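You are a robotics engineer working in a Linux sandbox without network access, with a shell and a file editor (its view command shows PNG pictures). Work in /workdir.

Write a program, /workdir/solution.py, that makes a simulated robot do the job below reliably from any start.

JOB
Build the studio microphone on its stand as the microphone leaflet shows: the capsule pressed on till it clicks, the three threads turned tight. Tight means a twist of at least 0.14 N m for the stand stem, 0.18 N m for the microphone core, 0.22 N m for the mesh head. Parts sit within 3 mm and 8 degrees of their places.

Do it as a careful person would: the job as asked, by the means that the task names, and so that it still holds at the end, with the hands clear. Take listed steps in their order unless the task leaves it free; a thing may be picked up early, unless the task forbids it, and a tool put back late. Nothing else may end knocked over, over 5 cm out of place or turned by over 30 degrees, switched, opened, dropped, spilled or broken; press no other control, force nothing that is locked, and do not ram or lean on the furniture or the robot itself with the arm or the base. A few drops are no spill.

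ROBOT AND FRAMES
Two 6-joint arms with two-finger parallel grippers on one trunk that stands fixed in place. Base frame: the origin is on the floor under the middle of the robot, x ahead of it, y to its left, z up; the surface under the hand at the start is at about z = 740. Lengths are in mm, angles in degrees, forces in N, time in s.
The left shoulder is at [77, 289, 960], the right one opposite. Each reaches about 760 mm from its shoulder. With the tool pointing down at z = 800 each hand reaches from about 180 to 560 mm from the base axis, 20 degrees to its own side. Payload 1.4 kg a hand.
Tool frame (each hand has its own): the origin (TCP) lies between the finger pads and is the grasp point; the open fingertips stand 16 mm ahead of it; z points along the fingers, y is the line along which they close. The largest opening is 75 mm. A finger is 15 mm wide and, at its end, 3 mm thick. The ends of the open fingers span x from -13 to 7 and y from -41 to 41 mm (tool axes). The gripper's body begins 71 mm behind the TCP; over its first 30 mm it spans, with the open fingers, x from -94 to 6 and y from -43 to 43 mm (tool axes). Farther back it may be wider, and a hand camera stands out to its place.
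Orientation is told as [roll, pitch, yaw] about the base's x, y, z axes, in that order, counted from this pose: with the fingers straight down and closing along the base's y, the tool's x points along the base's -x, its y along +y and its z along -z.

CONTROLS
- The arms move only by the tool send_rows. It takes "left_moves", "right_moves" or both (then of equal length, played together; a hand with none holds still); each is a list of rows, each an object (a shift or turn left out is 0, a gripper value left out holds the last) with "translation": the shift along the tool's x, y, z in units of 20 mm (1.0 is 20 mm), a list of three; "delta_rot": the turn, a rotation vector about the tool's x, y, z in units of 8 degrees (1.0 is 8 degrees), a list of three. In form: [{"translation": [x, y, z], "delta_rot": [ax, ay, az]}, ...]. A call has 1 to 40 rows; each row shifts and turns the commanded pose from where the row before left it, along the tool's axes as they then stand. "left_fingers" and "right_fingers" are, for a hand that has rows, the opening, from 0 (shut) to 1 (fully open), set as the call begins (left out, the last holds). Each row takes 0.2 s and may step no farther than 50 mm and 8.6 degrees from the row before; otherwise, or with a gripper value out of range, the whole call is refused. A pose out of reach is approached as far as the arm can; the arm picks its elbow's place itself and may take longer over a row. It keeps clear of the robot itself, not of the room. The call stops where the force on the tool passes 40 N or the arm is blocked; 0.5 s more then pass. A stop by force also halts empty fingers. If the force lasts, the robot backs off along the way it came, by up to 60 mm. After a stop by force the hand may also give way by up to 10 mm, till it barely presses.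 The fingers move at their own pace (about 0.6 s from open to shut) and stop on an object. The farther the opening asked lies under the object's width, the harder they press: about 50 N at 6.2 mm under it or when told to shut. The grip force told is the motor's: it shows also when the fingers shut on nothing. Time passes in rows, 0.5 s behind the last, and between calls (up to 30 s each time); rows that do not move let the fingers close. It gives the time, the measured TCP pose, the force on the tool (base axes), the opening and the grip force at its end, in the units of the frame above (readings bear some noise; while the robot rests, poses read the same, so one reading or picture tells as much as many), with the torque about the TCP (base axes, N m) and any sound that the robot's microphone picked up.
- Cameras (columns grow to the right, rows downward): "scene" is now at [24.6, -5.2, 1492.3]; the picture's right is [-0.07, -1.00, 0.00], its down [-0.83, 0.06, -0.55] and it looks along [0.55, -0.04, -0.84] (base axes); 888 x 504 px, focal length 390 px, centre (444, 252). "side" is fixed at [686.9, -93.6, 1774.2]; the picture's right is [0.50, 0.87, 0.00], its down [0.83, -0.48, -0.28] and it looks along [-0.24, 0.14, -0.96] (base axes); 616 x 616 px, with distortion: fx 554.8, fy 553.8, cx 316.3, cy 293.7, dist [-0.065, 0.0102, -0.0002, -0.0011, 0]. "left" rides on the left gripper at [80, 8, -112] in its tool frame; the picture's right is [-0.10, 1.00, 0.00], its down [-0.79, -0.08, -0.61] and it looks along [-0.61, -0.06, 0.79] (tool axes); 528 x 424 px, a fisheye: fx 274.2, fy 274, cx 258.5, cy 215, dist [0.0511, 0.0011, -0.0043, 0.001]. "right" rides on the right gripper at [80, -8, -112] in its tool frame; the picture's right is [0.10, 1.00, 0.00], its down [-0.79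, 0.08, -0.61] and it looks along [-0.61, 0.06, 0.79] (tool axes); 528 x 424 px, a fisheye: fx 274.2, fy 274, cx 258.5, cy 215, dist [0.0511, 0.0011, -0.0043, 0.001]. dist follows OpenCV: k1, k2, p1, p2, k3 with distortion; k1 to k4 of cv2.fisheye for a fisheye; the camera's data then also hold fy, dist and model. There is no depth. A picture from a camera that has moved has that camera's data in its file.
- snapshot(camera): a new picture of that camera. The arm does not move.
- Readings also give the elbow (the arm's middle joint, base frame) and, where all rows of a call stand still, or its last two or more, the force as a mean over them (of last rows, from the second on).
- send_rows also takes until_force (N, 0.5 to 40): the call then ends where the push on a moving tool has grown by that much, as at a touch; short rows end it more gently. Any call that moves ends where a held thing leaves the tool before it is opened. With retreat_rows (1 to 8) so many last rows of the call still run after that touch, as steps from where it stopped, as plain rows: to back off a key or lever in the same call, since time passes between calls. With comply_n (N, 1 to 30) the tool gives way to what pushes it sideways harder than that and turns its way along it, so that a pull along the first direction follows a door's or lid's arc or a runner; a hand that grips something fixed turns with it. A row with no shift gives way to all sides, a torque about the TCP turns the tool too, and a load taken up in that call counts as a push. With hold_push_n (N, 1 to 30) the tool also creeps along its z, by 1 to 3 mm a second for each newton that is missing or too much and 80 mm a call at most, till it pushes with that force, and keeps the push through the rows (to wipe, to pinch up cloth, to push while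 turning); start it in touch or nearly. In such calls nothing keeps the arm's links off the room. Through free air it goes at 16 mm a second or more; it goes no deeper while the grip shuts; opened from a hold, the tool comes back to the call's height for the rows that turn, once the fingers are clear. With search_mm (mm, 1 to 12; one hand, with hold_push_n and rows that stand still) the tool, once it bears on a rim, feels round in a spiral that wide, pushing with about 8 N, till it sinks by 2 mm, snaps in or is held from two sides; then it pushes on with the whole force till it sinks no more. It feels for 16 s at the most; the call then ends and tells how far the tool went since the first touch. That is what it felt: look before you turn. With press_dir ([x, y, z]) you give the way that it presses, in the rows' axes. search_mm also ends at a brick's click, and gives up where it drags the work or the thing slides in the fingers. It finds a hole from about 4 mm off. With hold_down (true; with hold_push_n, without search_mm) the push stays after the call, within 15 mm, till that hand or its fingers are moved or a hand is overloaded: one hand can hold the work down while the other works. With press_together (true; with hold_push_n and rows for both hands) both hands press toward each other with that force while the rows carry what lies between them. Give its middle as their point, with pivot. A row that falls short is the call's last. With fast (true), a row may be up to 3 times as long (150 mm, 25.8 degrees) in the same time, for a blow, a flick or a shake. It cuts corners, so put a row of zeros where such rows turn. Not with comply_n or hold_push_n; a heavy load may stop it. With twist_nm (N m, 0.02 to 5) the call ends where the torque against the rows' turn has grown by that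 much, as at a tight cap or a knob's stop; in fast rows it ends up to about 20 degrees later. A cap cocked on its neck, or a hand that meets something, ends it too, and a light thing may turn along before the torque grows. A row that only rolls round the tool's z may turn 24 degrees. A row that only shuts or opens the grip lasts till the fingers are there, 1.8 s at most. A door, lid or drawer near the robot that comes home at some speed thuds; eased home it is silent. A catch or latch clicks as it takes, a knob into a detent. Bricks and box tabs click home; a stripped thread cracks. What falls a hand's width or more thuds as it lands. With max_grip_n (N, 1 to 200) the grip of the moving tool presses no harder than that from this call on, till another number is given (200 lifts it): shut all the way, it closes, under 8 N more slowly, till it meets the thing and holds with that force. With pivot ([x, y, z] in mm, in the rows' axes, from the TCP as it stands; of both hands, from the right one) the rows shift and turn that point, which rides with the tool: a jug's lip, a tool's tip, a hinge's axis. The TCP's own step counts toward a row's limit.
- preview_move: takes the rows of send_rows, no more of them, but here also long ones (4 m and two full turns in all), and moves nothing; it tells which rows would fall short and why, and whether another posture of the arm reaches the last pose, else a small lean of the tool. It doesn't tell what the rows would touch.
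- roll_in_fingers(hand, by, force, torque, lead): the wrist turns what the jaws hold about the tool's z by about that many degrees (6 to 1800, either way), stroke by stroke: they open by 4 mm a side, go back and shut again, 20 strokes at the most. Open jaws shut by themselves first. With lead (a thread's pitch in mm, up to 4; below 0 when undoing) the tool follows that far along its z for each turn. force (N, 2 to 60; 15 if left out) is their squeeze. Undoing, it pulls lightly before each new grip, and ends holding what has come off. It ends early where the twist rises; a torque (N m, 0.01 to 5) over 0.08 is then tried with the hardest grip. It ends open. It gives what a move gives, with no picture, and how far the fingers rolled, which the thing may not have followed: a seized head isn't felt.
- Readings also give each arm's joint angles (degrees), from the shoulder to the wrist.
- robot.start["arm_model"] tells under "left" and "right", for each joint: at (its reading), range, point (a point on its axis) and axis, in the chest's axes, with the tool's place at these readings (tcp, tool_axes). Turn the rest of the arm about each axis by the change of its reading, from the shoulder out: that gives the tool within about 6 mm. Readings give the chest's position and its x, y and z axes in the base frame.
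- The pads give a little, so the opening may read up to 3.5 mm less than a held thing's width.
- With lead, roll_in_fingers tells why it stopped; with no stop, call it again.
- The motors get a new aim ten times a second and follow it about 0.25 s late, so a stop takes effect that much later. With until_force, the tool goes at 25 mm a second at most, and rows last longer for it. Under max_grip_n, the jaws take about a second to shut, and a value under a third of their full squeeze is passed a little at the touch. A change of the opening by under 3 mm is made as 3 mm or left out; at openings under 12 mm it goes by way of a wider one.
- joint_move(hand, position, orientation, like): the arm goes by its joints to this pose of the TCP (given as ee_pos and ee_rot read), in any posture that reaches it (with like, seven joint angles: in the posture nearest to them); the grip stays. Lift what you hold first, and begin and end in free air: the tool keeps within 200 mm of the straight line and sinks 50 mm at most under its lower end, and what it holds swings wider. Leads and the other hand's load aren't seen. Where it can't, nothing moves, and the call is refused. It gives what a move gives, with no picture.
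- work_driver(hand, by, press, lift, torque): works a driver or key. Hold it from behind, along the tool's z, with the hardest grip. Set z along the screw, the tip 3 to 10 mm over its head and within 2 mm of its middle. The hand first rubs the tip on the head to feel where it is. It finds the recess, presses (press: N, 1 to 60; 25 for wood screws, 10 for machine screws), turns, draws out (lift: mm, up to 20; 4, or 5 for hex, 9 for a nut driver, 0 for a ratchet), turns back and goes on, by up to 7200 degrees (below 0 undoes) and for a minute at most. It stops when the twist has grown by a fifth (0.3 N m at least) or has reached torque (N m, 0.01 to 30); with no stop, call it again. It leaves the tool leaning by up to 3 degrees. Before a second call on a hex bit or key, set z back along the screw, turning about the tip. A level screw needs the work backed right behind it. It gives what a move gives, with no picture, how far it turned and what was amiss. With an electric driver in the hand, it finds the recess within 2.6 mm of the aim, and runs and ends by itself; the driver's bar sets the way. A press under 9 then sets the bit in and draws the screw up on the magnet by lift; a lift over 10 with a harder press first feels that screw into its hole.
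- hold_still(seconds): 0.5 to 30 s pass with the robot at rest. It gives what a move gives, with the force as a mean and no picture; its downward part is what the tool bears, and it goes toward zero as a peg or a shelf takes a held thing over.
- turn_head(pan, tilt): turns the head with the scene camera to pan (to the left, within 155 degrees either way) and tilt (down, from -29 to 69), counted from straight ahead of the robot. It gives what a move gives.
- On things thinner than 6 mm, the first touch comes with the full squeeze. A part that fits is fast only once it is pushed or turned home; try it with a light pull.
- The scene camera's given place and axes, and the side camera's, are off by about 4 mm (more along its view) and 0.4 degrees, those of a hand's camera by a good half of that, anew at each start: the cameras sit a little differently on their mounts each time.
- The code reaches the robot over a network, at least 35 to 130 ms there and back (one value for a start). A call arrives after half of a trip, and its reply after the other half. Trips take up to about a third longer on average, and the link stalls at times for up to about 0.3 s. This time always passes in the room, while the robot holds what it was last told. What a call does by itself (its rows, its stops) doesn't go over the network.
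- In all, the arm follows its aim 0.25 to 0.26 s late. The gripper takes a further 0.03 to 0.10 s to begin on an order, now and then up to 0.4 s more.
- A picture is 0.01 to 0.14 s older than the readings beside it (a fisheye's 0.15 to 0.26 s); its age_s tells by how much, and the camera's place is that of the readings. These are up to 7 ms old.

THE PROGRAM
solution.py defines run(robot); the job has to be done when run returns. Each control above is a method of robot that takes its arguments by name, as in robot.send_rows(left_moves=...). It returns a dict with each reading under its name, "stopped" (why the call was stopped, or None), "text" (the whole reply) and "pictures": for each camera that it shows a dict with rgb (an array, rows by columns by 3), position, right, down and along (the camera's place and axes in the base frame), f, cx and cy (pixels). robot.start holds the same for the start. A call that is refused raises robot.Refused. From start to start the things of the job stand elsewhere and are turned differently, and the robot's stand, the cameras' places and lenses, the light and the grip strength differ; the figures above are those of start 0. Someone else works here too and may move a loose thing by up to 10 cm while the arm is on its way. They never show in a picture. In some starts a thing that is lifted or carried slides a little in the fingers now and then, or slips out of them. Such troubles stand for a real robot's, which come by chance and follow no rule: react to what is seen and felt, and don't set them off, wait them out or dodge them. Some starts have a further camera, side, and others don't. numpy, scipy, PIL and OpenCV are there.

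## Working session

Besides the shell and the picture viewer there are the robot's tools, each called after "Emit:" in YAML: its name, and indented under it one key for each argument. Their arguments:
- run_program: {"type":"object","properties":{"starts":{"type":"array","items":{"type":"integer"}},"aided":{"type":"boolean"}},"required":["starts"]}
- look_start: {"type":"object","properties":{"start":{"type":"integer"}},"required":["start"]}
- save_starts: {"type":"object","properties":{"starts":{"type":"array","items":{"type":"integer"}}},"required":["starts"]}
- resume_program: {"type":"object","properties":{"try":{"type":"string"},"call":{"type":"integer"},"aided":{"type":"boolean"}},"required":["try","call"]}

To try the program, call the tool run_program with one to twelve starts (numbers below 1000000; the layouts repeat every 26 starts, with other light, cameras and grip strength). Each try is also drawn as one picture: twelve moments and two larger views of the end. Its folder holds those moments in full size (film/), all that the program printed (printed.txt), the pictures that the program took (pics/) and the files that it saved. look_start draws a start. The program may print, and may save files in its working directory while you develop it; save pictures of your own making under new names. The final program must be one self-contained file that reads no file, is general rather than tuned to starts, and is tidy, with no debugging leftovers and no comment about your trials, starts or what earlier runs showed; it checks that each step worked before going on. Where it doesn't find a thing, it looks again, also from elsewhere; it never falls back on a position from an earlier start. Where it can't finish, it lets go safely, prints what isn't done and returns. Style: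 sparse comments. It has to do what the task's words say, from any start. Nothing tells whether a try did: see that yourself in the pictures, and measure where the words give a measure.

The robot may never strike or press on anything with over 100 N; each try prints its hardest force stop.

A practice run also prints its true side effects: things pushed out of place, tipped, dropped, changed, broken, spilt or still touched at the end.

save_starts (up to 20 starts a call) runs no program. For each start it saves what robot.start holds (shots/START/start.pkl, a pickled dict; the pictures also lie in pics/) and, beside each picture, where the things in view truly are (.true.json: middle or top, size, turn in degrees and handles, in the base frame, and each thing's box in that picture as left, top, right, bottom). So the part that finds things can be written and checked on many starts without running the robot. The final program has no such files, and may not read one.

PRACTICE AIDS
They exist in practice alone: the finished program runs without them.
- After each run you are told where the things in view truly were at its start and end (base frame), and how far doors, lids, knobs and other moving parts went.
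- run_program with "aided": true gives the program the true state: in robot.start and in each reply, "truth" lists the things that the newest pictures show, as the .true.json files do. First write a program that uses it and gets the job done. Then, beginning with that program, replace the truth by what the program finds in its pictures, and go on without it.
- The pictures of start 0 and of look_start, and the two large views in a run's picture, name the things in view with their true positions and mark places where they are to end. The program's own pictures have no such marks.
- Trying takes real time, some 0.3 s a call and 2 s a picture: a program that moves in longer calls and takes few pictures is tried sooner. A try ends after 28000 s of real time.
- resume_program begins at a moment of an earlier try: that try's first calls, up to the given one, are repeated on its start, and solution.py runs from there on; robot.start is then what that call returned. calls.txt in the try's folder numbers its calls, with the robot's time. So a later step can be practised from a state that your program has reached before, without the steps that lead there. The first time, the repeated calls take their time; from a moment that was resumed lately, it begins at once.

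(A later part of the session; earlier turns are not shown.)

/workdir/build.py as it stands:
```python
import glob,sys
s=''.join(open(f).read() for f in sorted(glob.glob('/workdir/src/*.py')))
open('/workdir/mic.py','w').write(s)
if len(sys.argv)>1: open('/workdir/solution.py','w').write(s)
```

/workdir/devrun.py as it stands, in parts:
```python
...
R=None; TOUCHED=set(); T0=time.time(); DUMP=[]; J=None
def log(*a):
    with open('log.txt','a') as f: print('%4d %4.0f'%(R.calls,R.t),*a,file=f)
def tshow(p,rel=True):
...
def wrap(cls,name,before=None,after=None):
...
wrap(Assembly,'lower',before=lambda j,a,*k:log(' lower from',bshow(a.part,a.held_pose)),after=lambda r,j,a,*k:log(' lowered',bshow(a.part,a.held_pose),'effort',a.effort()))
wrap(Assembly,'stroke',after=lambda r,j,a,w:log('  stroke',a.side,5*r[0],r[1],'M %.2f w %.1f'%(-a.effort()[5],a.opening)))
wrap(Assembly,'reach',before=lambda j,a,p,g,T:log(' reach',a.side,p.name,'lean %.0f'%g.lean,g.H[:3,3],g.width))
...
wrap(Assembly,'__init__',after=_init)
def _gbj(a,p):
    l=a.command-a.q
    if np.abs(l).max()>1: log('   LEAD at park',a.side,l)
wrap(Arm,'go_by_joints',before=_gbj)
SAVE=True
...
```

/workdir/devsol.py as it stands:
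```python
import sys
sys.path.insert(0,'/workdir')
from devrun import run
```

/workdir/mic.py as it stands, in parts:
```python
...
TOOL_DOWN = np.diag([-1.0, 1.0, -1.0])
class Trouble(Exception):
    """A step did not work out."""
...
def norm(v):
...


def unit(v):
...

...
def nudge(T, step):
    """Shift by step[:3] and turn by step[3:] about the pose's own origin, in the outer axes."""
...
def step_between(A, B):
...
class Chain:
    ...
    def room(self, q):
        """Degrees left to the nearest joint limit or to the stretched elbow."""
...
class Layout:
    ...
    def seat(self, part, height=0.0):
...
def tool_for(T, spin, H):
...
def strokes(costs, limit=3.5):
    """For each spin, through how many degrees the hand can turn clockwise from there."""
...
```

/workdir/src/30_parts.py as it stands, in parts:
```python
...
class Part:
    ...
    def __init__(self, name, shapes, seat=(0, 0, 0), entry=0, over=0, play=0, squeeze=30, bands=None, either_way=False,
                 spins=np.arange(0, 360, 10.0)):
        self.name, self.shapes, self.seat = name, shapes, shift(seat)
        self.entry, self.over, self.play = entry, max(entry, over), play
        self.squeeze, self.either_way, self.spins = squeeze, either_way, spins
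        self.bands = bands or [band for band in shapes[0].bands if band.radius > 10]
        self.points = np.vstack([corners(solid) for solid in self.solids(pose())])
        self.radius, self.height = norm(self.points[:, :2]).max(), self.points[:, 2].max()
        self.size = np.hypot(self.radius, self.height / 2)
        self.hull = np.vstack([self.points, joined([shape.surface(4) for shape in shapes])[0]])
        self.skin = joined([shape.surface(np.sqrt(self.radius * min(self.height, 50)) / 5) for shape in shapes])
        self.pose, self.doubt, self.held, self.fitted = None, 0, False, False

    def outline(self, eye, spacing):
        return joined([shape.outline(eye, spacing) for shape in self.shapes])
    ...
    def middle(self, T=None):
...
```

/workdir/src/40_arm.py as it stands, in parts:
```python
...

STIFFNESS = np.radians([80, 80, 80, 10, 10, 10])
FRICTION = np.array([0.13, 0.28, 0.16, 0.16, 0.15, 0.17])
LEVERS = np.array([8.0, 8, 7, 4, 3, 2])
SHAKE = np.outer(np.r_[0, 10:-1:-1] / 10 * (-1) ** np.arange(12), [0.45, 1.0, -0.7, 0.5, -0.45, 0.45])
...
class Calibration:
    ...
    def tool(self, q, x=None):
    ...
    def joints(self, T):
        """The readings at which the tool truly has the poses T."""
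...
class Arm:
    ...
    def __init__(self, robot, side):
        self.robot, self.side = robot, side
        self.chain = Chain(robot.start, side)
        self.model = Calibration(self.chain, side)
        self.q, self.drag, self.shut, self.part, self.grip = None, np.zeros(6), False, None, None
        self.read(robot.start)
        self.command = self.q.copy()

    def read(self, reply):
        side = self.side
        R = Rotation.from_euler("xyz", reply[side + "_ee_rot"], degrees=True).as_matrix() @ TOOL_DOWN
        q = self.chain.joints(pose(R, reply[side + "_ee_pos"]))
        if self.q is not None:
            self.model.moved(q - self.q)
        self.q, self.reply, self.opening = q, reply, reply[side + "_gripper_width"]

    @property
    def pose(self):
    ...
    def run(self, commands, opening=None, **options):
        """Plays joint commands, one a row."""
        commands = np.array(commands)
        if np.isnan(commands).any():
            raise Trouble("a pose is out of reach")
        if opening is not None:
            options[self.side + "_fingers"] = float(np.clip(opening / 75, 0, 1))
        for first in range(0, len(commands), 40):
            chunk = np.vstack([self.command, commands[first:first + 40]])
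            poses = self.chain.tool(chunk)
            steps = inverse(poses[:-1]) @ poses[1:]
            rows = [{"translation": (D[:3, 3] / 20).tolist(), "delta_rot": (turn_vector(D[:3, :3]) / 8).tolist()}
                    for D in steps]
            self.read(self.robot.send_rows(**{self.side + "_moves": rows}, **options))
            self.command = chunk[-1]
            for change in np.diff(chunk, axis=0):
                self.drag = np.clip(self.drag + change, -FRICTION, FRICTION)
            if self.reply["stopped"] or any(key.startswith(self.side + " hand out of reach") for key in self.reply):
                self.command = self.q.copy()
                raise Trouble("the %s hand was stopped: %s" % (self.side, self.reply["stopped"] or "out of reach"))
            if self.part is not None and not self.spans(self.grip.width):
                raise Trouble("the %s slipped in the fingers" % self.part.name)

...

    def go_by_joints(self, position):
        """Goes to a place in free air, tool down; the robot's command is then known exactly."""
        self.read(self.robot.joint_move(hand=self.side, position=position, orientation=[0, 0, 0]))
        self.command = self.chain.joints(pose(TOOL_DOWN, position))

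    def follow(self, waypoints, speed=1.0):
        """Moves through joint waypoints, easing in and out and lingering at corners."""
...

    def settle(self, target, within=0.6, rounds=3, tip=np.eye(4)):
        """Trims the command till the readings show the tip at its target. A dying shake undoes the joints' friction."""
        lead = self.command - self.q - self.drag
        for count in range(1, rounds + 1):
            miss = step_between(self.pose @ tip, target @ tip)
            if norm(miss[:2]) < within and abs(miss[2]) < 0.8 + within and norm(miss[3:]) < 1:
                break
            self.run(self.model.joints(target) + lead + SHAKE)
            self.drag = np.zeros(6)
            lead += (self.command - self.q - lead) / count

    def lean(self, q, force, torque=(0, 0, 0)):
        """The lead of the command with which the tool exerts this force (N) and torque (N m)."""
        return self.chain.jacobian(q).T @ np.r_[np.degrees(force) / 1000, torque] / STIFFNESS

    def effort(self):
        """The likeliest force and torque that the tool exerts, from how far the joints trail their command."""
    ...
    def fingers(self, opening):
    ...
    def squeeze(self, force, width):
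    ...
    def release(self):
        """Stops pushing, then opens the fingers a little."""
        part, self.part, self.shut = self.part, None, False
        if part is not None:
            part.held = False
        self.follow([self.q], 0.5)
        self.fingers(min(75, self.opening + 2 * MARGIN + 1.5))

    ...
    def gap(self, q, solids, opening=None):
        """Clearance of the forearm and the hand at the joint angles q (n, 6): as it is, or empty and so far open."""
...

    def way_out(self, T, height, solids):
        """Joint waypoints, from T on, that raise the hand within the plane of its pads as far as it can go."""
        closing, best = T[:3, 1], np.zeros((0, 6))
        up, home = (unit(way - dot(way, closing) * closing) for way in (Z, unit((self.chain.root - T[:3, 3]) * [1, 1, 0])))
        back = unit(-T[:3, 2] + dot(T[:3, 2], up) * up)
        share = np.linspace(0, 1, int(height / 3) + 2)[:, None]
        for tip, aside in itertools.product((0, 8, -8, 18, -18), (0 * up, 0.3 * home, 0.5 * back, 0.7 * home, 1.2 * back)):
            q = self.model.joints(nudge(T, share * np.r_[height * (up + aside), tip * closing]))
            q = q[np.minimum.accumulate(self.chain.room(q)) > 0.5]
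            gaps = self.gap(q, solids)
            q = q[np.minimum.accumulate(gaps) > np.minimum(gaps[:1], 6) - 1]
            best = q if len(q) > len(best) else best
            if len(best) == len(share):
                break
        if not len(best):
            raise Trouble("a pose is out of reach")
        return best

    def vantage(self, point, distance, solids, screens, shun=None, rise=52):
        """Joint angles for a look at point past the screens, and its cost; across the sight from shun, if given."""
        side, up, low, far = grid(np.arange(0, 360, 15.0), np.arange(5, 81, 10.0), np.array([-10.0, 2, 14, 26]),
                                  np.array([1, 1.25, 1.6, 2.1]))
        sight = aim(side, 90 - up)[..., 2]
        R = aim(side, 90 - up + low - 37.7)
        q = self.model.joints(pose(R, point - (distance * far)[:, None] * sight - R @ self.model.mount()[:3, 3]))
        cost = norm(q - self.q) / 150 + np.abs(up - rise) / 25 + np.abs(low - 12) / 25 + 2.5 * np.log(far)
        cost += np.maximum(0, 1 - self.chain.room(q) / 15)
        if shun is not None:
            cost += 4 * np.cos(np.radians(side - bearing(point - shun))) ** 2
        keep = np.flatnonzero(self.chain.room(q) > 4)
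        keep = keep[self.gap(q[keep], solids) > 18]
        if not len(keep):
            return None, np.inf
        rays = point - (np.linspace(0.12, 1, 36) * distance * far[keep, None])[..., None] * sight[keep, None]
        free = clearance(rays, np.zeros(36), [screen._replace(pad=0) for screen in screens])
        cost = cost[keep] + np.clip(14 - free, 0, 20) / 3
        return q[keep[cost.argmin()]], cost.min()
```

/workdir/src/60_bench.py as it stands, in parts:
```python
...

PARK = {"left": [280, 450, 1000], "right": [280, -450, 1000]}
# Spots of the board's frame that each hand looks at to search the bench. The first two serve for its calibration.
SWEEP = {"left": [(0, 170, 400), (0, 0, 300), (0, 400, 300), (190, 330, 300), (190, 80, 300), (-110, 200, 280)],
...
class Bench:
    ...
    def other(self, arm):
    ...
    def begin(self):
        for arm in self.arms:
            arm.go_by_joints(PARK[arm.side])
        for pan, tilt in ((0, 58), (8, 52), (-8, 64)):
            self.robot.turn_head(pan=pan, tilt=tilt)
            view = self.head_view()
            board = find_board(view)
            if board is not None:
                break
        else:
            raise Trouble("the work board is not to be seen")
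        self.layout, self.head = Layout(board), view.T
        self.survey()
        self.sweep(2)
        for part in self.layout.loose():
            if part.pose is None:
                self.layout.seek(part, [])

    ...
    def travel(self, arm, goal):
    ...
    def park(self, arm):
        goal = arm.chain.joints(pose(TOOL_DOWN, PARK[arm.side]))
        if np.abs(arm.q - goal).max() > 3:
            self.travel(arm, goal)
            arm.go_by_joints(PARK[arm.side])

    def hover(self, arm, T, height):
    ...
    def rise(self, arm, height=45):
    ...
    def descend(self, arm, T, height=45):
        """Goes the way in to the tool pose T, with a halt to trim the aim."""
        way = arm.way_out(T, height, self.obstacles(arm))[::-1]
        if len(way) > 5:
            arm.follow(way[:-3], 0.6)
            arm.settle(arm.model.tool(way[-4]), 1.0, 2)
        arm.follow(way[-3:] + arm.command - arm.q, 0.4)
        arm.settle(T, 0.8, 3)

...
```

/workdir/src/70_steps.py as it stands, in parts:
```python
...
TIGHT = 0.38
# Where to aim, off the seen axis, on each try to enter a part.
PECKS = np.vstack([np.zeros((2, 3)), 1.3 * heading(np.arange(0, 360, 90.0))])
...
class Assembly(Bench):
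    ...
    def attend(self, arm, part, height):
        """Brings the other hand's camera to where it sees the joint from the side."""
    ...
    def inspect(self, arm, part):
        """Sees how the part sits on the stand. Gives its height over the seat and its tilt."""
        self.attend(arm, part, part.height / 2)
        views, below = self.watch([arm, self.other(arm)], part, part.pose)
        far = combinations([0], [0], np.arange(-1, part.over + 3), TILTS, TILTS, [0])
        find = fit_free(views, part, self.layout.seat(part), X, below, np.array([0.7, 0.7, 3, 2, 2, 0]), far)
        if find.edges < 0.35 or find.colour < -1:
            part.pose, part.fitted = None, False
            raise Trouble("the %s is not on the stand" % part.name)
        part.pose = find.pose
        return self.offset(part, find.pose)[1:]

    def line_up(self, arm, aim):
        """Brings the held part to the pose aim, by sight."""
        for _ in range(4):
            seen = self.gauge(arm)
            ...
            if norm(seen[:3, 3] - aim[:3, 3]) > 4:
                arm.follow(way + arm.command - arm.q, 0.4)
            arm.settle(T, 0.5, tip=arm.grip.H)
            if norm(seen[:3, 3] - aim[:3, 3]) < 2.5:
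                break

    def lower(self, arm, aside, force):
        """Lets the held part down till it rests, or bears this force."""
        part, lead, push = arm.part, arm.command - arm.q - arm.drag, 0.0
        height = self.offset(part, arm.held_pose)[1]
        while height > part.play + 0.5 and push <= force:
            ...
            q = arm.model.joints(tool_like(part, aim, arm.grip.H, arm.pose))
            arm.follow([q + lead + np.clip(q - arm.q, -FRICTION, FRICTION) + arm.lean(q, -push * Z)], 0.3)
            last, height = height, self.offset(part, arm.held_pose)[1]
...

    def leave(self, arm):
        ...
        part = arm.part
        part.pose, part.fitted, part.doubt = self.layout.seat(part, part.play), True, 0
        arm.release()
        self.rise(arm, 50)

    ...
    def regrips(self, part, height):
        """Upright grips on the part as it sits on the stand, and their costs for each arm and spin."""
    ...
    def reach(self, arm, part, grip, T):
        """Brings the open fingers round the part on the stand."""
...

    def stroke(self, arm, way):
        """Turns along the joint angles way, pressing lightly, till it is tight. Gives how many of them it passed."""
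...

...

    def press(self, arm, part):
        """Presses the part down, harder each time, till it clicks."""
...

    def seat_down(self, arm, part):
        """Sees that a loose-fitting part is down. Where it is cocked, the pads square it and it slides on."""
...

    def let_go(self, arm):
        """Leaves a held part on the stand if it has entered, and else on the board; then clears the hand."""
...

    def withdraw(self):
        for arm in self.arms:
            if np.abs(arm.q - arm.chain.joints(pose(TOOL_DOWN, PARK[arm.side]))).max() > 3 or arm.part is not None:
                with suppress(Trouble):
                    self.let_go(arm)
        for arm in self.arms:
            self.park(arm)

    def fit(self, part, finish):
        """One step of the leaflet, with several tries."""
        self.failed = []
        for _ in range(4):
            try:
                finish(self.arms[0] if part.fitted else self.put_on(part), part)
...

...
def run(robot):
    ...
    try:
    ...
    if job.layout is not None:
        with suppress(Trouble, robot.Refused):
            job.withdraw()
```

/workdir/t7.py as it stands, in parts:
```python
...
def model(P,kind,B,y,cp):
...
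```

```bash
cd /workdir; python3 - <<'E'
p='src/40_arm.py'; s=open(p).read()
a=s.index('    def settle(self'); b=s.index('    def lean(self')
s=s[:a]+'''    def glide(self, waypoints, speed=0.4):
        """Follows a short way with the lead that the joints' friction and load call for."""
        self.follow(waypoints + self.lead + np.clip(waypoints - self.q, -FRICTION, FRICTION), speed)

    def settle(self, target, within=0.6, rounds=3, tip=np.eye(4)):
        """Trims the command till the readings show the tip at its target. A dying shake undoes the joints' friction."""
        for _ in range(rounds):
            miss = step_between(self.pose @ tip, target @ tip)
            if norm(miss[:2]) < within and abs(miss[2]) < 0.7 + within and norm(miss[3:]) < 1:
                break
            self.run(self.model.joints(target) + self.lead + SHAKE)
            self.drag = np.zeros(6)
            self.lead = np.clip(0.4 * self.lead + 0.6 * (self.command - self.q), -0.7, 0.7)

'''+s[b:]
s=s.replace("FRICTION = np.array([0.13, 0.28, 0.16, 0.16, 0.15, 0.17])","FRICTION = np.array([0.15, 0.34, 0.22, 0.17, 0.17, 0.17])")
s=s.replace('''        self.q, self.drag, self.shut, self.part, self.grip = None, np.zeros(6), False, None, None
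''','''        self.q, self.drag, self.lead = None, np.zeros(6), np.zeros(6)
        self.shut, self.part, self.grip, self.clicks = False, None, None, 0
''')
s=s.replace('''        self.q, self.reply, self.opening = q, reply, reply[side + "_gripper_width"]
''','''        self.q, self.reply, self.opening = q, reply, reply[side + "_gripper_width"]
        self.clicks += any(sound in str(reply.get("heard")) for sound in ("snap", "click"))
''')
a=s.index('    def way_out(self'); b=s.index('    def vantage(self')
s=s[:a]+'''    def way_out(self, T, height, solids):
        """Joint waypoints, from T on, that draw the hand clear within the plane of its pads, upward if it can."""
        closing, best, merit = T[:3, 1], None, 0
        up, home = (unit(way - dot(way, closing) * closing) for way in (Z, unit((self.chain.root - T[:3, 3]) * [1, 1, 0])))
        back = unit(-T[:3, 2] + dot(T[:3, 2], up) * up)
        ways = [up, up + 0.3 * home, up + 0.5 * back, up + 0.7 * home, up + 1.2 * back]
        ways += [1.2 * back + 0.3 * up, -1.2 * T[:3, 2]] if self.part is None else []
        share = np.linspace(0, 1, int(height / 3) + 2)[:, None]
        for tip, way in itertools.product((0, 8, -8, 18, -18), ways):
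            q = self.model.joints(nudge(T, share * np.r_[height * way, tip * closing]))
            q = q[np.minimum.accumulate(self.chain.room(q)) > 0.5]
            gaps = self.gap(q, solids)
            q = q[np.minimum.accumulate(gaps) > np.minimum(gaps[:1], 6) - 1]
            score = len(q) / len(share) + (len(q) > 0 and (self.part is not None or gaps[len(q) - 1] > 10))
            if score > merit:
                best, merit = q, score
            if merit == 2:
                break
        if best is None:
            raise Trouble("a pose is out of reach")
        return best

'''+s[b:]
s=s.replace('''        self.follow([self.q], 0.5)
        self.fingers(min(75, self.opening + 2 * MARGIN + 1.5))''','''        opening = max(self.opening, self.grip.width if part else 0) + 2 * MARGIN + 1.5
        with suppress(Trouble):
            self.follow([self.q], 0.5)
        self.fingers(min(75, opening))''')
open(p,'w').write(s)

p='src/60_bench.py'; s=open(p).read()
s=s.replace('''            arm.follow(way[:-3], 0.6)
            arm.settle(arm.model.tool(way[-4]), 1.0, 2)
        arm.follow(way[-3:] + arm.command - arm.q, 0.4)
        arm.settle(T, 0.8, 3)''','''            arm.glide(way[:-3], 0.6)
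            arm.settle(arm.model.tool(way[-4]), 1.5, 1)
        arm.glide(way[-3:])
        arm.settle(T, 1, 2)''')
open(p,'w').write(s)

p='src/70_steps.py'; s=open(p).read()
s=s.replace('''                arm.follow(way + arm.command - arm.q, 0.4)
            arm.settle(T, 0.5, tip=arm.grip.H)''','''                arm.glide(way)
            arm.settle(T, 0.6, tip=arm.grip.H)''')
s=s.replace('''        part, lead, push = arm.part, arm.command - arm.q - arm.drag, 0.0
''','''        part, push = arm.part, 0.0
''')
s=s.replace('''            arm.follow([q + lead + np.clip(q - arm.q, -FRICTION, FRICTION) + arm.lean(q, -push * Z)], 0.3)''','''            arm.glide(q[None] + arm.lean(q, -push * Z), 0.3)''')
a=s.index('    def stroke(self'); b=s.index('    def press(self')
s=s[:a]+'''    def stroke(self, arm, way, slack, pace):
        """Turns along way, pressing lightly, till it is tight: briskly through slack degrees, then pace at a time.

        Gives how many of the waypoints it passed, and whether it is tight.
        """
        at, twist = 0, 0
        while at < len(way) - 1 and twist < TIGHT:
            step = NOTCH if twist > 0.2 else np.clip(slack - NOTCH * at, pace, 30)
            last, at = at, min(len(way) - 1, at + int(step / NOTCH))
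            arm.run([q + arm.lean(q, -3 * Z) for q in way[at:last:-3][::-1]])
            twist = -arm.effort()[5]
        return at, twist >= TIGHT

    def screw(self, arm, part):
        """Turns the part, grip by grip, till it is tight twice running, and checks that it is down."""
        grips, costs = self.regrips(part, 2)
        spans = strokes(costs)
        costs = 300 / (spans + 1) + np.array([[grip.cost + abs(grip.lean - 10) / 25] for grip in grips])
        hand, index, spin = np.unravel_index(costs.argmin(), costs.shape)
        arm, grip = self.arms[hand], grips[index]
        tools = tool_for(self.layout.seat(part, 2), part.spins[spin] - np.arange(5, spans[hand, index, spin] - 4, NOTCH), grip.H)
        if len(tools) * NOTCH < 30:
            raise Trouble("no hand has room to turn the %s" % part.name)
        at, tight = len(tools) // 2, 0
        self.reach(arm, part, grip, tools[at])
        while tight < 2 and part.turned < 2 * THREAD:
            way = arm.model.joints(tools)
            arm.glide(way[at::-1], 1)
            arm.settle(tools[0], 1.5, 1)
            arm.squeeze(min(45, 1100 / grip.width), grip.width)
            part.turned += NOTCH * len(way)
            at, stopped = self.stroke(arm, way, THREAD - part.turned + NOTCH * len(way), NOTCH * (2 - tight))
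            arm.release()
            part.turned -= NOTCH * (len(way) - at)
            tight = stopped * (1 + tight * (at * NOTCH < 45))
        self.rise(arm, 60)
        height, tilt = self.inspect(arm, part)
        if tight < 2 or height > 2.2 or tilt > 5:
            raise Trouble("the %s is not screwed down tight" % part.name)

'''+s[b:]
s=s.replace('''# Where to aim,''','''# How far a thread is sure to run freely, and the finest step in turning it.
THREAD, NOTCH = 1050, 2.5
# Where to aim,''')
open(p,'w').write(s)
E
grep -n "def press" -A32 src/70_steps.py | head -5
```

```text
187:    def press(self, arm, part):
188-        """Presses the part down, harder each time, till it clicks."""
189-        grips, costs = self.regrips(part, part.play)
190-        tools = tool_for(self.layout.seat(part, part.play), part.spins, np.array([grip.H for grip in grips])[:, None])
191-        for hand, index, spin in np.argwhere(np.isfinite(costs)):
```

```bash
cd /workdir; python3 - <<'E'
p='src/70_steps.py'; s=open(p).read()
a=s.index('    def stroke(self'); b=s.index('    def seat_down(self')
s=s[:a]+'''    def stroke(self, arm, part, way, pace):
        """Turns the part along way, pressing lightly, till it is tight; pace at a time where the thread may end.

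        Gives the waypoint reached, and whether it is tight.
        """
        at, twist = 0, 0
        while at < len(way) - 1 and twist < TIGHT:
            step = NOTCH if twist > 0.2 else np.clip(THREAD - part.turned, pace, 30)
            last, at = at, min(len(way) - 1, at + int(step / NOTCH))
            part.turned += NOTCH * (at - last)
            arm.run([q + arm.lean(q, -3 * Z) for q in way[at:last:-3][::-1]])
            twist = -arm.effort()[5]
        return at, twist >= TIGHT

    def screw(self, arm, part):
        """Turns the part, grip by grip, till it is tight twice running, and checks that it is down."""
        grips, costs = self.regrips(part, 2)
        spans = strokes(costs)
        costs = 300 / (spans + 1) + np.array([[grip.cost + abs(grip.lean - 10) / 25] for grip in grips])
        hand, index, spin = np.unravel_index(costs.argmin(), costs.shape)
        arm, grip, angles = self.arms[hand], grips[index], np.arange(5, spans[hand, index, spin] - 4, NOTCH)
        if len(angles) * NOTCH < 30:
            raise Trouble("no hand has room to turn the %s" % part.name)
        tools = tool_for(self.layout.seat(part, 2), part.spins[spin] - angles, grip.H)
        at, tight, limit = len(tools) // 2, 0, part.turned + 1.5 * THREAD
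        self.reach(arm, part, grip, tools[at])
        while tight < 2 and part.turned < limit:
            way = arm.model.joints(tools)
            arm.glide(way[at::-1], 1)
            arm.settle(tools[0], 1.5, 1)
            arm.squeeze(min(45, 1100 / grip.width), grip.width)
            at, stopped = self.stroke(arm, part, way, NOTCH * (2 - tight))
            arm.release()
            tight = stopped * (1 + tight * (at * NOTCH < 45))
        self.rise(arm, 60)
        height, tilt = self.inspect(arm, part)
        if tight < 2 or height > 2.2 or tilt > 5:
            raise Trouble("the %s is not screwed down tight" % part.name)

    def push(self, part):
        """Takes hold of the part on the stand and pushes it down, harder each time, till it clicks. Gives the arm."""
        grips, costs = self.regrips(part, part.play)
        tools = tool_for(self.layout.seat(part, part.play), part.spins, np.array([grip.H for grip in grips])[:, None])
        for hand, index, spin in np.argwhere(np.isfinite(costs)):
            arm = self.arms[hand]
            q = arm.model.joints(tools[index, spin])
            lead = arm.lean(q, -36 * Z)
            costs[hand, index, spin] += norm(lead) / 10 + max(0, 5 - arm.chain.room(q + lead))
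        hand, index, spin = np.unravel_index(costs.argmin(), costs.shape)
        arm = self.arms[hand]
        self.reach(arm, part, grips[index], tools[index, spin])
        arm.squeeze(45, grips[index].width)
        rest, ramp = arm.q, np.interp(np.arange(1, 24), [0, 10, 13, 21], [0, 1, 1, 0])
        for force in (22, 28, 33):
            with suppress(Trouble):
                arm.run(rest + np.outer(ramp, arm.lean(rest, -force * Z)))
            part.clicked = any(sound in str(arm.reply.get("heard")) for sound in ("snap", "click"))
            if part.clicked or arm.reply["stopped"]:
                break
        arm.release()
        self.rise(arm, 50)
        return arm

    def press(self, arm, part):
        """Presses the part on, and checks that it has clicked or else is plainly down."""
        height, tilt = self.inspect(arm if part.clicked else self.push(part), part)
        if height > (2.5 if part.clicked else 0.6):
            part.clicked = False
            raise Trouble("the %s is not pressed home" % part.name)

'''+s[b:]
s=s.replace('''        part.pose, part.fitted, part.doubt = self.layout.seat(part, part.play), True, 0
''','''        part.pose, part.fitted, part.doubt = self.layout.seat(part, part.play), True, 0
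        part.turned, part.clicked = 0, False
''')
s=s.replace('''        self.attend(arm, part, part.height / 2)
        views''','''        if norm(arm.pose[:3, 3] - part.middle()) > 200:
            self.attend(self.other(arm), part, part.height / 2)
        self.attend(arm, part, part.height / 2)
        views''')
a=s.index('    def withdraw(self'); b=s.index('    def fit(self')
s=s[:a]+'''    def withdraw(self):
        """Empties both hands and parks them."""
        for arm in self.arms:
            if not arm.parked() or arm.part is not None:
                with suppress(Trouble):
                    self.let_go(arm)
        for arm in self.arms:
            with suppress(Trouble):
                self.park(arm)
        for arm in self.arms:
            self.park(arm)

'''+s[b:]
s=s.replace('''        with suppress(Trouble, robot.Refused):
            job.withdraw()''','''        try:
            job.withdraw()
        except (Trouble, robot.Refused) as trouble:
            print("The hands are not parked: %s." % trouble)''')
open(p,'w').write(s)

p='src/40_arm.py'; s=open(p).read()
s=s.replace('''        self.shut, self.part, self.grip, self.clicks = False, None, None, 0
''','''        self.shut, self.part, self.grip = False, None, None
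''')
s=s.replace('''        self.clicks += any(sound in str(reply.get("heard")) for sound in ("snap", "click"))
''','')
s=s.replace('''        """Plays joint commands, one a row."""
        commands = np.array(commands)
        if np.isnan(commands).any():
            raise Trouble("a pose is out of reach")
''','''        """Plays joint commands, one a row, or more where a step would be too long."""
        q = np.vstack([self.command, commands])
        if np.isnan(q).any():
            raise Trouble("a pose is out of reach")
        steps = step_between(self.chain.tool(q[:-1]), self.chain.tool(q[1:]))
        counts = 1 + np.maximum(norm(steps[:, :3]) / 47, norm(steps[:, 3:]) / 8.2).astype(int)
        commands = np.vstack([np.linspace(a, b, n + 1)[1:] for a, b, n in zip(q, q[1:], counts)])
''')
s=s.replace('''    def go_by_joints(self, position):
        """Goes to a place in free air, tool down; the robot's command is then known exactly."""
        self.read(self.robot.joint_move(hand=self.side, position=position, orientation=[0, 0, 0]))
        self.command = self.chain.joints(pose(TOOL_DOWN, position))
''','''    def parked(self):
        return np.abs(self.q - self.home).max() < 3

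    def go_home(self):
        """Goes to the parking place by the joints; the robot's command is then known exactly."""
        self.read(self.robot.joint_move(hand=self.side, position=PARK[self.side], orientation=[0, 0, 0]))
        self.command = self.home.copy()
''')
s=s.replace('''        self.command = self.q.copy()

    def read''','''        self.command, self.home = self.q.copy(), self.chain.joints(pose(TOOL_DOWN, PARK[side]))

    def read''')
s=s.replace('''STIFFNESS =''','''PARK = {"left": [280, 450, 1000], "right": [280, -450, 1000]}
STIFFNESS =''',1)
open(p,'w').write(s)

p='src/60_bench.py'; s=open(p).read()
s=s.replace('''PARK = {"left": [280, 450, 1000], "right": [280, -450, 1000]}
''','')
s=s.replace("            arm.go_by_joints(PARK[arm.side])\n        for pan","            arm.go_home()\n        for pan")
s=s.replace('''        goal = arm.chain.joints(pose(TOOL_DOWN, PARK[arm.side]))
        if np.abs(arm.q - goal).max() > 3:
            self.travel(arm, goal)
            arm.go_by_joints(PARK[arm.side])
''','''        if not arm.parked():
            self.travel(arm, arm.home)
            arm.go_home()
''')
open(p,'w').write(s)
p='src/30_parts.py'; s=open(p).read()
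s=s.replace('''self.held, self.fitted = None, 0, False, False
''','''self.held, self.fitted = None, 0, False, False
        self.turned, self.clicked = 0, False
''')
open(p,'w').write(s)

p='devrun.py'; s=open(p).read()
s=s.replace("after=lambda r,j,a,w:log('  stroke',a.side,5*r[0],r[1],","after=lambda r,j,a,p,w,pace:log('  stroke',a.side,2.5*r[0],p.turned,r[1],")
s=s.replace("def _gbj(a,p):","def _gbj(a):").replace("wrap(Arm,'go_by_joints'","wrap(Arm,'go_home'")
s=s.replace("print('%4d %4.0f'%(R.calls,R.t),*a,file=f)","print('%4d %4.0f %4.0f'%(R.calls,R.t,time.time()-T0),*a,file=f)")
open(p,'w').write(s)
E
grep -n "go_by_joints" src/*.py; python3 build.py; cp devsol.py solution.py; python3 -c "import devrun"; sed -n '/def run(self/,/def spans/p' src/40_arm.py
```

```text
    def run(self, commands, opening=None, **options):
        """Plays joint commands, one a row, or more where a step would be too long."""
        q = np.vstack([self.command, commands])
        if np.isnan(q).any():
            raise Trouble("a pose is out of reach")
        steps = step_between(self.chain.tool(q[:-1]), self.chain.tool(q[1:]))
        counts = 1 + np.maximum(norm(steps[:, :3]) / 47, norm(steps[:, 3:]) / 8.2).astype(int)
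        commands = np.vstack([np.linspace(a, b, n + 1)[1:] for a, b, n in zip(q, q[1:], counts)])
        if opening is not None:
            options[self.side + "_fingers"] = float(np.clip(opening / 75, 0, 1))
        for first in range(0, len(commands), 40):
            chunk = np.vstack([self.command, commands[first:first + 40]])
            poses = self.chain.tool(chunk)
            steps = inverse(poses[:-1]) @ poses[1:]
            rows = [{"translation": (D[:3, 3] / 20).tolist(), "delta_rot": (turn_vector(D[:3, :3]) / 8).tolist()}
                    for D in steps]
            self.read(self.robot.send_rows(**{self.side + "_moves": rows}, **options))
            self.command = chunk[-1]
            for change in np.diff(chunk, axis=0):
                self.drag = np.clip(self.drag + change, -FRICTION, FRICTION)
            if self.reply["stopped"] or any(key.startswith(self.side + " hand out of reach") for key in self.reply):
                self.command = self.q.copy()
                raise Trouble("the %s hand was stopped: %s" % (self.side, self.reply["stopped"] or "out of reach"))
            if self.part is not None and not self.spans(self.grip.width):
                raise Trouble("the %s slipped in the fingers" % self.part.name)

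    def spans(self, width):
```

```bash
cd /workdir; python3 - <<'E'
p='src/70_steps.py'; s=open(p).read()
s=s.replace('''        for arm in self.arms:
            self.park(arm)

    def fit(''','''        for arm in self.arms:
            self.park(arm)
            arm.go_home()

    def fit(''')
open(p,'w').write(s)
E
python3 build.py
```

```text
(no output)
```

Emit:
run_program:
  starts: [0,3,8,13]
  aided: true

```text
start 0: the program ran to its end; ended at 1780 s after 851 calls; force stops 0; side effects: none; picture: runs/038_start0/film.png
truly, at the start (base frame, mm): rubber damper middle [342.0, 180.0, 757.0], turned 69.0 degrees; microphone sleeve middle [645.0, 147.0, 762.0], turned 88.0 degrees; trim ring middle [329.0, -147.0, 754.0], turned -128.0 degrees; pop shield middle [542.0, -310.0, 852.0], turned -90.0 degrees; stand stem middle [342.0, 46.0, 764.0], turned -54.0 degrees; microphone core middle [639.0, 381.0, 760.0], turned 52.0 degrees; microphone capsule middle [602.0, -185.0, 762.0], turned 67.0 degrees; mesh head middle [401.0, -216.0, 775.0], turned 12.0 degrees; microphone stand base middle [480.0, -70.0, 768.0], turned -90.0 degrees; microphone work board middle [470.0, -70.0, 754.0], turned -90.0 degrees; folded orange t-shirt middle [463.0, -510.0, 771.0], turned -89.0 degrees; folded orange t-shirt middle [473.0, -506.0, 750.0], turned -91.0 degrees
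truly, at the end (base frame, mm): rubber damper middle [481.0, -68.0, 821.0], turned 9.0 degrees; microphone sleeve middle [480.0, -68.0, 868.0], turned -48.0 degrees; trim ring middle [480.0, -69.0, 897.0], turned 114.0 degrees; pop shield middle [429.0, -67.0, 866.0], turned -92.0 degrees; stand stem middle [480.0, -68.0, 805.0], turned 121.0 degrees; microphone core middle [480.0, -68.0, 872.0], turned 25.0 degrees; microphone capsule middle [480.0, -68.0, 919.0], turned 71.0 degrees; mesh head middle [480.0, -68.0, 924.0], turned 19.0 degrees; folded orange t-shirt middle [463.0, -510.0, 771.0], turned -89.0 degrees; folded orange t-shirt middle [473.0, -506.0, 750.0], turned -91.0 degrees; yellow block middle [515.0, 658.0, 752.0], turned -86.0 degrees; red block middle [593.0, 658.0, 765.0], turned -95.0 degrees
Trying again: the right hand was stopped: stopped in row 1 (right hand): the held thing left the tool; the commanded pose is now the measured one
The microphone is built.
calls 851 sim 1780 real 1680

start 3: the program ran to its end; ended at 1703 s after 808 calls; force stops 0; side effects: none; picture: runs/038_start3/film.png
truly, at the start (base frame, mm): rubber damper middle [518.0, 292.0, 757.0], turned 176.0 degrees; microphone sleeve middle [408.0, 30.0, 776.0], turned -56.0 degrees; trim ring middle [411.0, -249.0, 756.0], turned 107.0 degrees; pop shield middle [592.0, -210.0, 852.0], turned -90.0 degrees; stand stem middle [499.0, 363.0, 752.0], turned 108.0 degrees; microphone core middle [421.0, 284.0, 772.0], turned -14.0 degrees; microphone capsule middle [439.0, -88.0, 762.0], turned -124.0 degrees; mesh head middle [704.0, -128.0, 762.0], turned 93.0 degrees; microphone stand base middle [530.0, 30.0, 768.0], turned -90.0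 degrees; microphone work board middle [520.0, 30.0, 754.0], turned -90.0 degrees; folded orange t-shirt middle [513.0, -410.0, 771.0], turned -89.0 degrees; folded orange t-shirt middle [523.0, -406.0, 750.0], turned -91.0 degrees
truly, at the end (base frame, mm): rubber damper middle [532.0, 29.0, 821.0], turned 145.0 degrees; microphone sleeve middle [532.0, 28.0, 868.0], turned -45.0 degrees; trim ring middle [532.0, 28.0, 897.0], turned 137.0 degrees; pop shield middle [593.0, -210.0, 852.0], turned -90.0 degrees; stand stem middle [531.0, 29.0, 805.0], turned 44.0 degrees; microphone core middle [531.0, 29.0, 872.0], turned 123.0 degrees; microphone capsule middle [531.0, 29.0, 919.0], turned -129.0 degrees; mesh head middle [704.0, -128.0, 762.0], turned 93.0 degrees; folded orange t-shirt middle [513.0, -410.0, 771.0], turned -89.0 degrees; folded orange t-shirt middle [523.0, -406.0, 750.0], turned -91.0 degrees; earplug case middle [530.0, -695.0, 749.0], turned -2.0 degrees
Trying again: the rubber damper doesn't enter
Trying again: the left hand was stopped: stopped in row 7 (left hand): the held thing left the tool; the commanded pose is now the measured one
Trying again: no grip on the mesh head leads to its place
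Trying again: no grip on the mesh head leads to its place
Trying again: no grip on the mesh head leads to its place
Trying again: no grip on the mesh head leads to its place
Not done: the mesh head could not be fitted. Still to fit: mesh head, pop shield.
calls 808 sim 1703 real 1765

start 8: the program ran to its end; ended at 1657 s after 812 calls; force stops 0; side effects: none; picture: runs/038_start8/film.png
truly, at the start (base frame, mm): rubber damper middle [344.0, 169.0, 757.0], turned 58.0 degrees; microphone sleeve middle [469.0, 253.0, 776.0], turned 116.0 degrees; trim ring middle [381.0, -241.0, 756.0], turned -4.0 degrees; pop shield middle [542.0, -210.0, 852.0], turned -90.0 degrees; stand stem middle [432.0, 315.0, 764.0], turned -89.0 degrees; microphone core middle [597.0, 173.0, 770.0], turned -53.0 degrees; microphone capsule middle [602.0, -62.0, 762.0], turned -110.0 degrees; mesh head middle [599.0, -144.0, 775.0], turned -135.0 degrees; folded orange t-shirt middle [463.0, -410.0, 771.0], turned -89.0 degrees; folded orange t-shirt middle [473.0, -406.0, 750.0], turned -91.0 degrees; microphone stand base middle [480.0, 30.0, 768.0], turned -90.0 degrees; microphone work board middle [470.0, 30.0, 754.0], turned -90.0 degrees; earplug case middle [480.0, -695.0, 749.0], turned -2.0 degrees
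truly, at the end (base frame, mm): rubber damper middle [481.0, 30.0, 821.0], turned 21.0 degrees; microphone sleeve middle [481.0, 30.0, 868.0], turned 95.0 degrees; trim ring middle [481.0, 30.0, 897.0], turned 22.0 degrees; pop shield middle [427.0, 30.0, 866.0], turned -90.0 degrees; stand stem middle [481.0, 30.0, 805.0], turned -155.0 degrees; microphone core middle [481.0, 30.0, 872.0], turned -179.0 degrees; microphone capsule middle [481.0, 30.0, 919.0], turned -92.0 degrees; mesh head middle [481.0, 30.0, 924.0], turned -70.0 degrees; folded orange t-shirt middle [463.0, -410.0, 771.0], turned -89.0 degrees; folded orange t-shirt middle [473.0, -406.0, 750.0], turned -91.0 degrees; earplug case middle [480.0, -695.0, 749.0], turned -2.0 degrees
Trying again: a grip on 46 mm closed to 39 mm
The microphone is built.
calls 812 sim 1656 real 1555

start 13: the program ran to its end; ended at 1698 s after 826 calls; force stops 0; side effects: none; picture: runs/038_start13/film.png
truly, at the start (base frame, mm): rubber damper middle [561.0, 11.0, 754.0], turned -52.0 degrees; microphone sleeve middle [303.0, 139.0, 776.0], turned -100.0 degrees; trim ring middle [402.0, -357.0, 756.0], turned -7.0 degrees; pop shield middle [492.0, -360.0, 852.0], turned -90.0 degrees; stand stem middle [532.0, 119.0, 764.0], turned -143.0 degrees; microphone core middle [445.0, 84.0, 772.0], turned -74.0 degrees; microphone capsule middle [554.0, -88.0, 762.0], turned 124.0 degrees; mesh head middle [602.0, -307.0, 762.0], turned 89.0 degrees; folded orange t-shirt middle [413.0, -560.0, 771.0], turned -89.0 degrees; folded orange t-shirt middle [423.0, -556.0, 750.0], turned -91.0 degrees; yellow block middle [465.0, 608.0, 752.0], turned -86.0 degrees; red block middle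 [543.0, 608.0, 765.0], turned -95.0 degrees; teal block middle [621.0, 608.0, 777.0], turned -87.0 degrees
truly, at the end (base frame, mm): rubber damper middle [431.0, -118.0, 821.0], turned -43.0 degrees; microphone sleeve middle [430.0, -119.0, 868.0], turned -141.0 degrees; trim ring middle [430.0, -119.0, 897.0], turned 30.0 degrees; pop shield middle [376.0, -118.0, 866.0], turned -89.0 degrees; stand stem middle [431.0, -119.0, 805.0], turned -85.0 degrees; microphone core middle [431.0, -119.0, 872.0], turned 104.0 degrees; microphone capsule middle [431.0, -119.0, 919.0], turned 102.0 degrees; mesh head middle [431.0, -119.0, 924.0], turned 125.0 degrees; microphone stand base middle [431.0, -119.0, 768.0], turned -91.0 degrees; microphone work board middle [420.0, -120.0, 754.0], turned -90.0 degrees; yellow block middle [465.0, 608.0, 752.0], turned -86.0 degrees; red block middle [543.0, 608.0, 765.0], turned -95.0 degrees; teal block middle [621.0, 608.0, 777.0], turned -87.0 degrees
Trying again: the left hand was stopped: stopped in row 5 (left hand): the held thing left the tool; the commanded pose is now the measured one
Trying again: the right hand has no free way
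Not done: the right hand has no free way. Still to fit: pop shield.
The hands are not parked: the right hand has no free way.
calls 826 sim 1698 real 1721
```

```bash
cd /workdir; cat > lg.py <<'E'
import sys,re,glob
# condensed log view: lg.py run start [from [to]]
f=glob.glob(f'runs/{int(sys.argv[1]):03d}_start{sys.argv[2]}/log.txt')[0]
lo=int(sys.argv[3]) if len(sys.argv)>3 else 0; hi=int(sys.argv[4]) if len(sys.argv)>4 else 10**9
out=[]
for l in open(f):
    w=l.split()
    if not w or not w[0].isdigit(): print(l.rstrip()[:200]); continue
    if not lo<=int(w[0])<=hi: continue
    l=' '.join([w[0],w[1]]+w[3:]).replace('[ ','[').replace('microphone ','').replace('stand ','').replace('rubber ','')
    if len(sys.argv)<=3:
        if w[3] in('fit','lowered','confirm','took','lower') and 'False' not in l: continue
        if w[3]=='survey' and len(w)==4: continue
        if w[3]=='stroke': print('|',w[5],w[7][0],w[9],end=' '); continue
    print(l[:260])
E
python3 lg.py 38 0; python3 lg.py 38 13 | tail -22
```

```text
5 4 survey stem:None
17 34 seek stem err [0.4 -0.1 0.4] 1deg
19 44 plan stem left lean 60 w 24 [16.7 0. 19.3] cost 0.1 spin 270 None
57 122 reach right stem lean 10 [8.9 0. 38. ] 24.0
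| 210.0 F 0.05 | 210.0 F 0.01 | 210.0 F 0.07 | 210.0 F 0.05 | 210.0 F -0.00 | 32.5 T 0.50 | 5.0 T 0.56 147 301 DONE stem TRUE [0. 0. 0.] y122 t0 real 297
154 321 plan damper right lean 20 w 34 [5.1 0. 16.7] cost 1.0 spin 90 None
204 415 DONE damper TRUE [1. 0. 0.] y10 t0 real 398
211 435 plan core left lean 120 w 35 [34.9 0. -11.7] cost 0.0 spin 280 (array([362.7, 148. , 773.8]), array([0.7, 0.7, 0. ]))
233 487 plan core left lean 60 w 35 [40.9 0. 33.3] cost 0.0 spin 260 None
275 576 reach right core lean 10 [11.6 0. 53.8] 35.0
| 210.0 F 0.05 | 210.0 F 0.03 | 210.0 F 0.01 | 210.0 F 0.03 | 210.0 F 0.02 | 52.5 T 0.46 | 5.0 T 0.39 370 763 DONE core TRUE [0. 0. 0.] y29 t0 real 744
377 785 plan sleeve left lean -50 w 44 [-21.5 0. 24.8] cost 0.0 spin 270 (array([394.1, -4.7, 774. ]), array([-0.7, 0.7, 0. ]))
397 834 plan sleeve right lean 60 w 44 [21.9 0. 22.3] cost 0.0 spin 270 None
449 936 DONE sleeve TRUE [1. 0. -0.5] y-45 t180 real 916
456 955 plan trim ring left lean 40 w 46 [5.7 0. 14.5] cost 0.9 spin 210 None
461 969 plan trim ring left lean 40 w 46 [5.7 0. 14.5] cost 0.9 spin 210 None
463 975 plan trim ring right lean 20 w 46 [4.4 0. 14.8] cost 0.8 spin 140 None
497 1052 DONE trim ring TRUE [1. 0. 0.] y118 t0 real 1025
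504 1073 plan capsule right lean 40 w 25 [9.6 0. 19.1] cost 0.2 spin 20 None
551 1168 reach right capsule lean 20 [7.2 0. 22.3] 25.0
562 1200 !! snap None
568 1210 DONE capsule TRUE [0. 0. 0.2] y75 t0 real 1171
575 1228 plan mesh head left lean 40 w 45 [16. 0. 26.7] cost 0.0 spin 300 None
613 1315 reach right mesh head lean 10 [5. 0. 16.3] 45.0
| 170.0 F 0.08 | 170.0 F 0.06 | 170.0 F 0.05 | 170.0 F 0.06 | 170.0 F -0.02 | 170.0 F 0.02 | 80.0 T 0.39 722 1517 !! None stopped in row 1 (right hand): the held thing left the tool; the commanded pose is now the measured one
722 1517 withdraw an(q, -3 * Z) for q in way[at:last:-3][::-1]]) | ~~~~~~~^^^^^^^^^^^^^^^^^^^^^^^^^^^^^^^^^^^^^^^^^^^^^^^^^^^^^^^^^^ | File "/workdir/mic.py", line 1250, in run | raise Trouble("the %s hand was stopped: %s" % (self.side, self.reply["stopped"] o
726 1527 LEAD at park right [-0.2 -0.5 2.4 -1.9 1. -0.1]
729 1530 reach right mesh head lean 10 [5. 0. 16.3] 45.0
| 5.0 T 0.41 | 5.0 T 0.44 753 1577 DONE mesh head TRUE [0. 0. 0.5] y19 t0 real 1489
760 1595 plan pop shield right lean 70 w 12 [93.2 0. 45.2] cost 0.0 spin 0 None
826 1723 reach right pop shield lean 60 [76.4 0. 53.8] 12
843 1761 DONE pop shield TRUE [3. 1. 0.9] y-92 t2 real 1668
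843 1761 withdraw
| 210.0 F 0.12 | 210.0 F 0.08 | 210.0 F 0.06 | 210.0 F 0.04 | 210.0 F 0.13 | 27.5 T 0.46 | 2.5 T 0.41 161 318 DONE stem TRUE [0. 0. 0.] y-84 t0 real 311
168 340 plan damper right lean 60 w 34 [6.3 0. 13.3] cost 0.8 spin 110 None
206 412 DONE damper TRUE [1. 0. 0.] y-42 t0 real 395
213 433 plan core left lean 60 w 35 [40.9 0. 33.3] cost 0.0 spin 270 None
259 530 reach right core lean 10 [11.6 0. 53.8] 35.0
| 210.0 F 0.06 | 210.0 F 0.05 | 210.0 F 0.10 | 210.0 F 0.13 | 210.0 F 0.07 | 45.0 T 0.38 | 2.5 T 0.40 347 698 DONE core TRUE [0. 0. 0.] y106 t0 real 685
354 719 plan sleeve right lean 20 w 44 [12.5 0. 31. ] cost 0.0 spin 70 None
403 808 DONE sleeve TRUE [-1. 0. -0.5] y-138 t0 real 790
410 828 plan trim ring right lean 50 w 46 [8.5 0. 17.3] cost 1.9 spin 350 None
446 901 DONE trim ring TRUE [0. 0. 0.] y34 t0 real 878
453 921 plan capsule right lean 20 w 25 [7.2 0. 22.3] cost 0.4 spin 50 None
487 996 reach right capsule lean 10 [4.1 0. 22.6] 25.0
499 1030 !! snap None
505 1039 DONE capsule TRUE [0. 0. 0.2] y105 t0 real 1009
512 1059 plan mesh head right lean 110 w 45 [17.4 0. 3.7] cost 0.0 spin 270 (array([373.6, -295.8, 774.5]), array([0.7, 0.7, 0. ]))
529 1104 plan mesh head right lean 60 w 45 [20.1 0. 21.3] cost 0.0 spin 270 None
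586 1223 reach right mesh head lean 10 [7.5 0. 30.1] 45.0
| 210.0 F 0.12 | 210.0 F 0.11 | 210.0 F 0.13 | 210.0 F 0.19 | 210.0 F 0.12 | 42.5 T 0.38 | 20.0 T 0.42 684 1412 DONE mesh head TRUE [0. 0. 0.5] y125 t0 real 1380
691 1431 plan pop shield right lean 70 w 12 [93.2 0. 45.2] cost 0.0 spin 0 None
819 1670 reach right pop shield lean 60 [76.4 0. 53.8] 12
822 1679 withdraw ght, self.obstacles(arm))[-1]) | ~~~~~~~~~~~^^^^^^^^^^^^^^^^^^^^^^^^^^^^^^^^^^^^^^^^^^^^^^^^^^^^^^ | File "/workdir/mic.py", line 1682, in travel | arm.follow(arm.route(goal, self.obstacles(arm))) | ~~~~~~~~~^^^^^^^^^^^^^^^^^^^^^^^^^^^ | File
824 1689 withdraw
```

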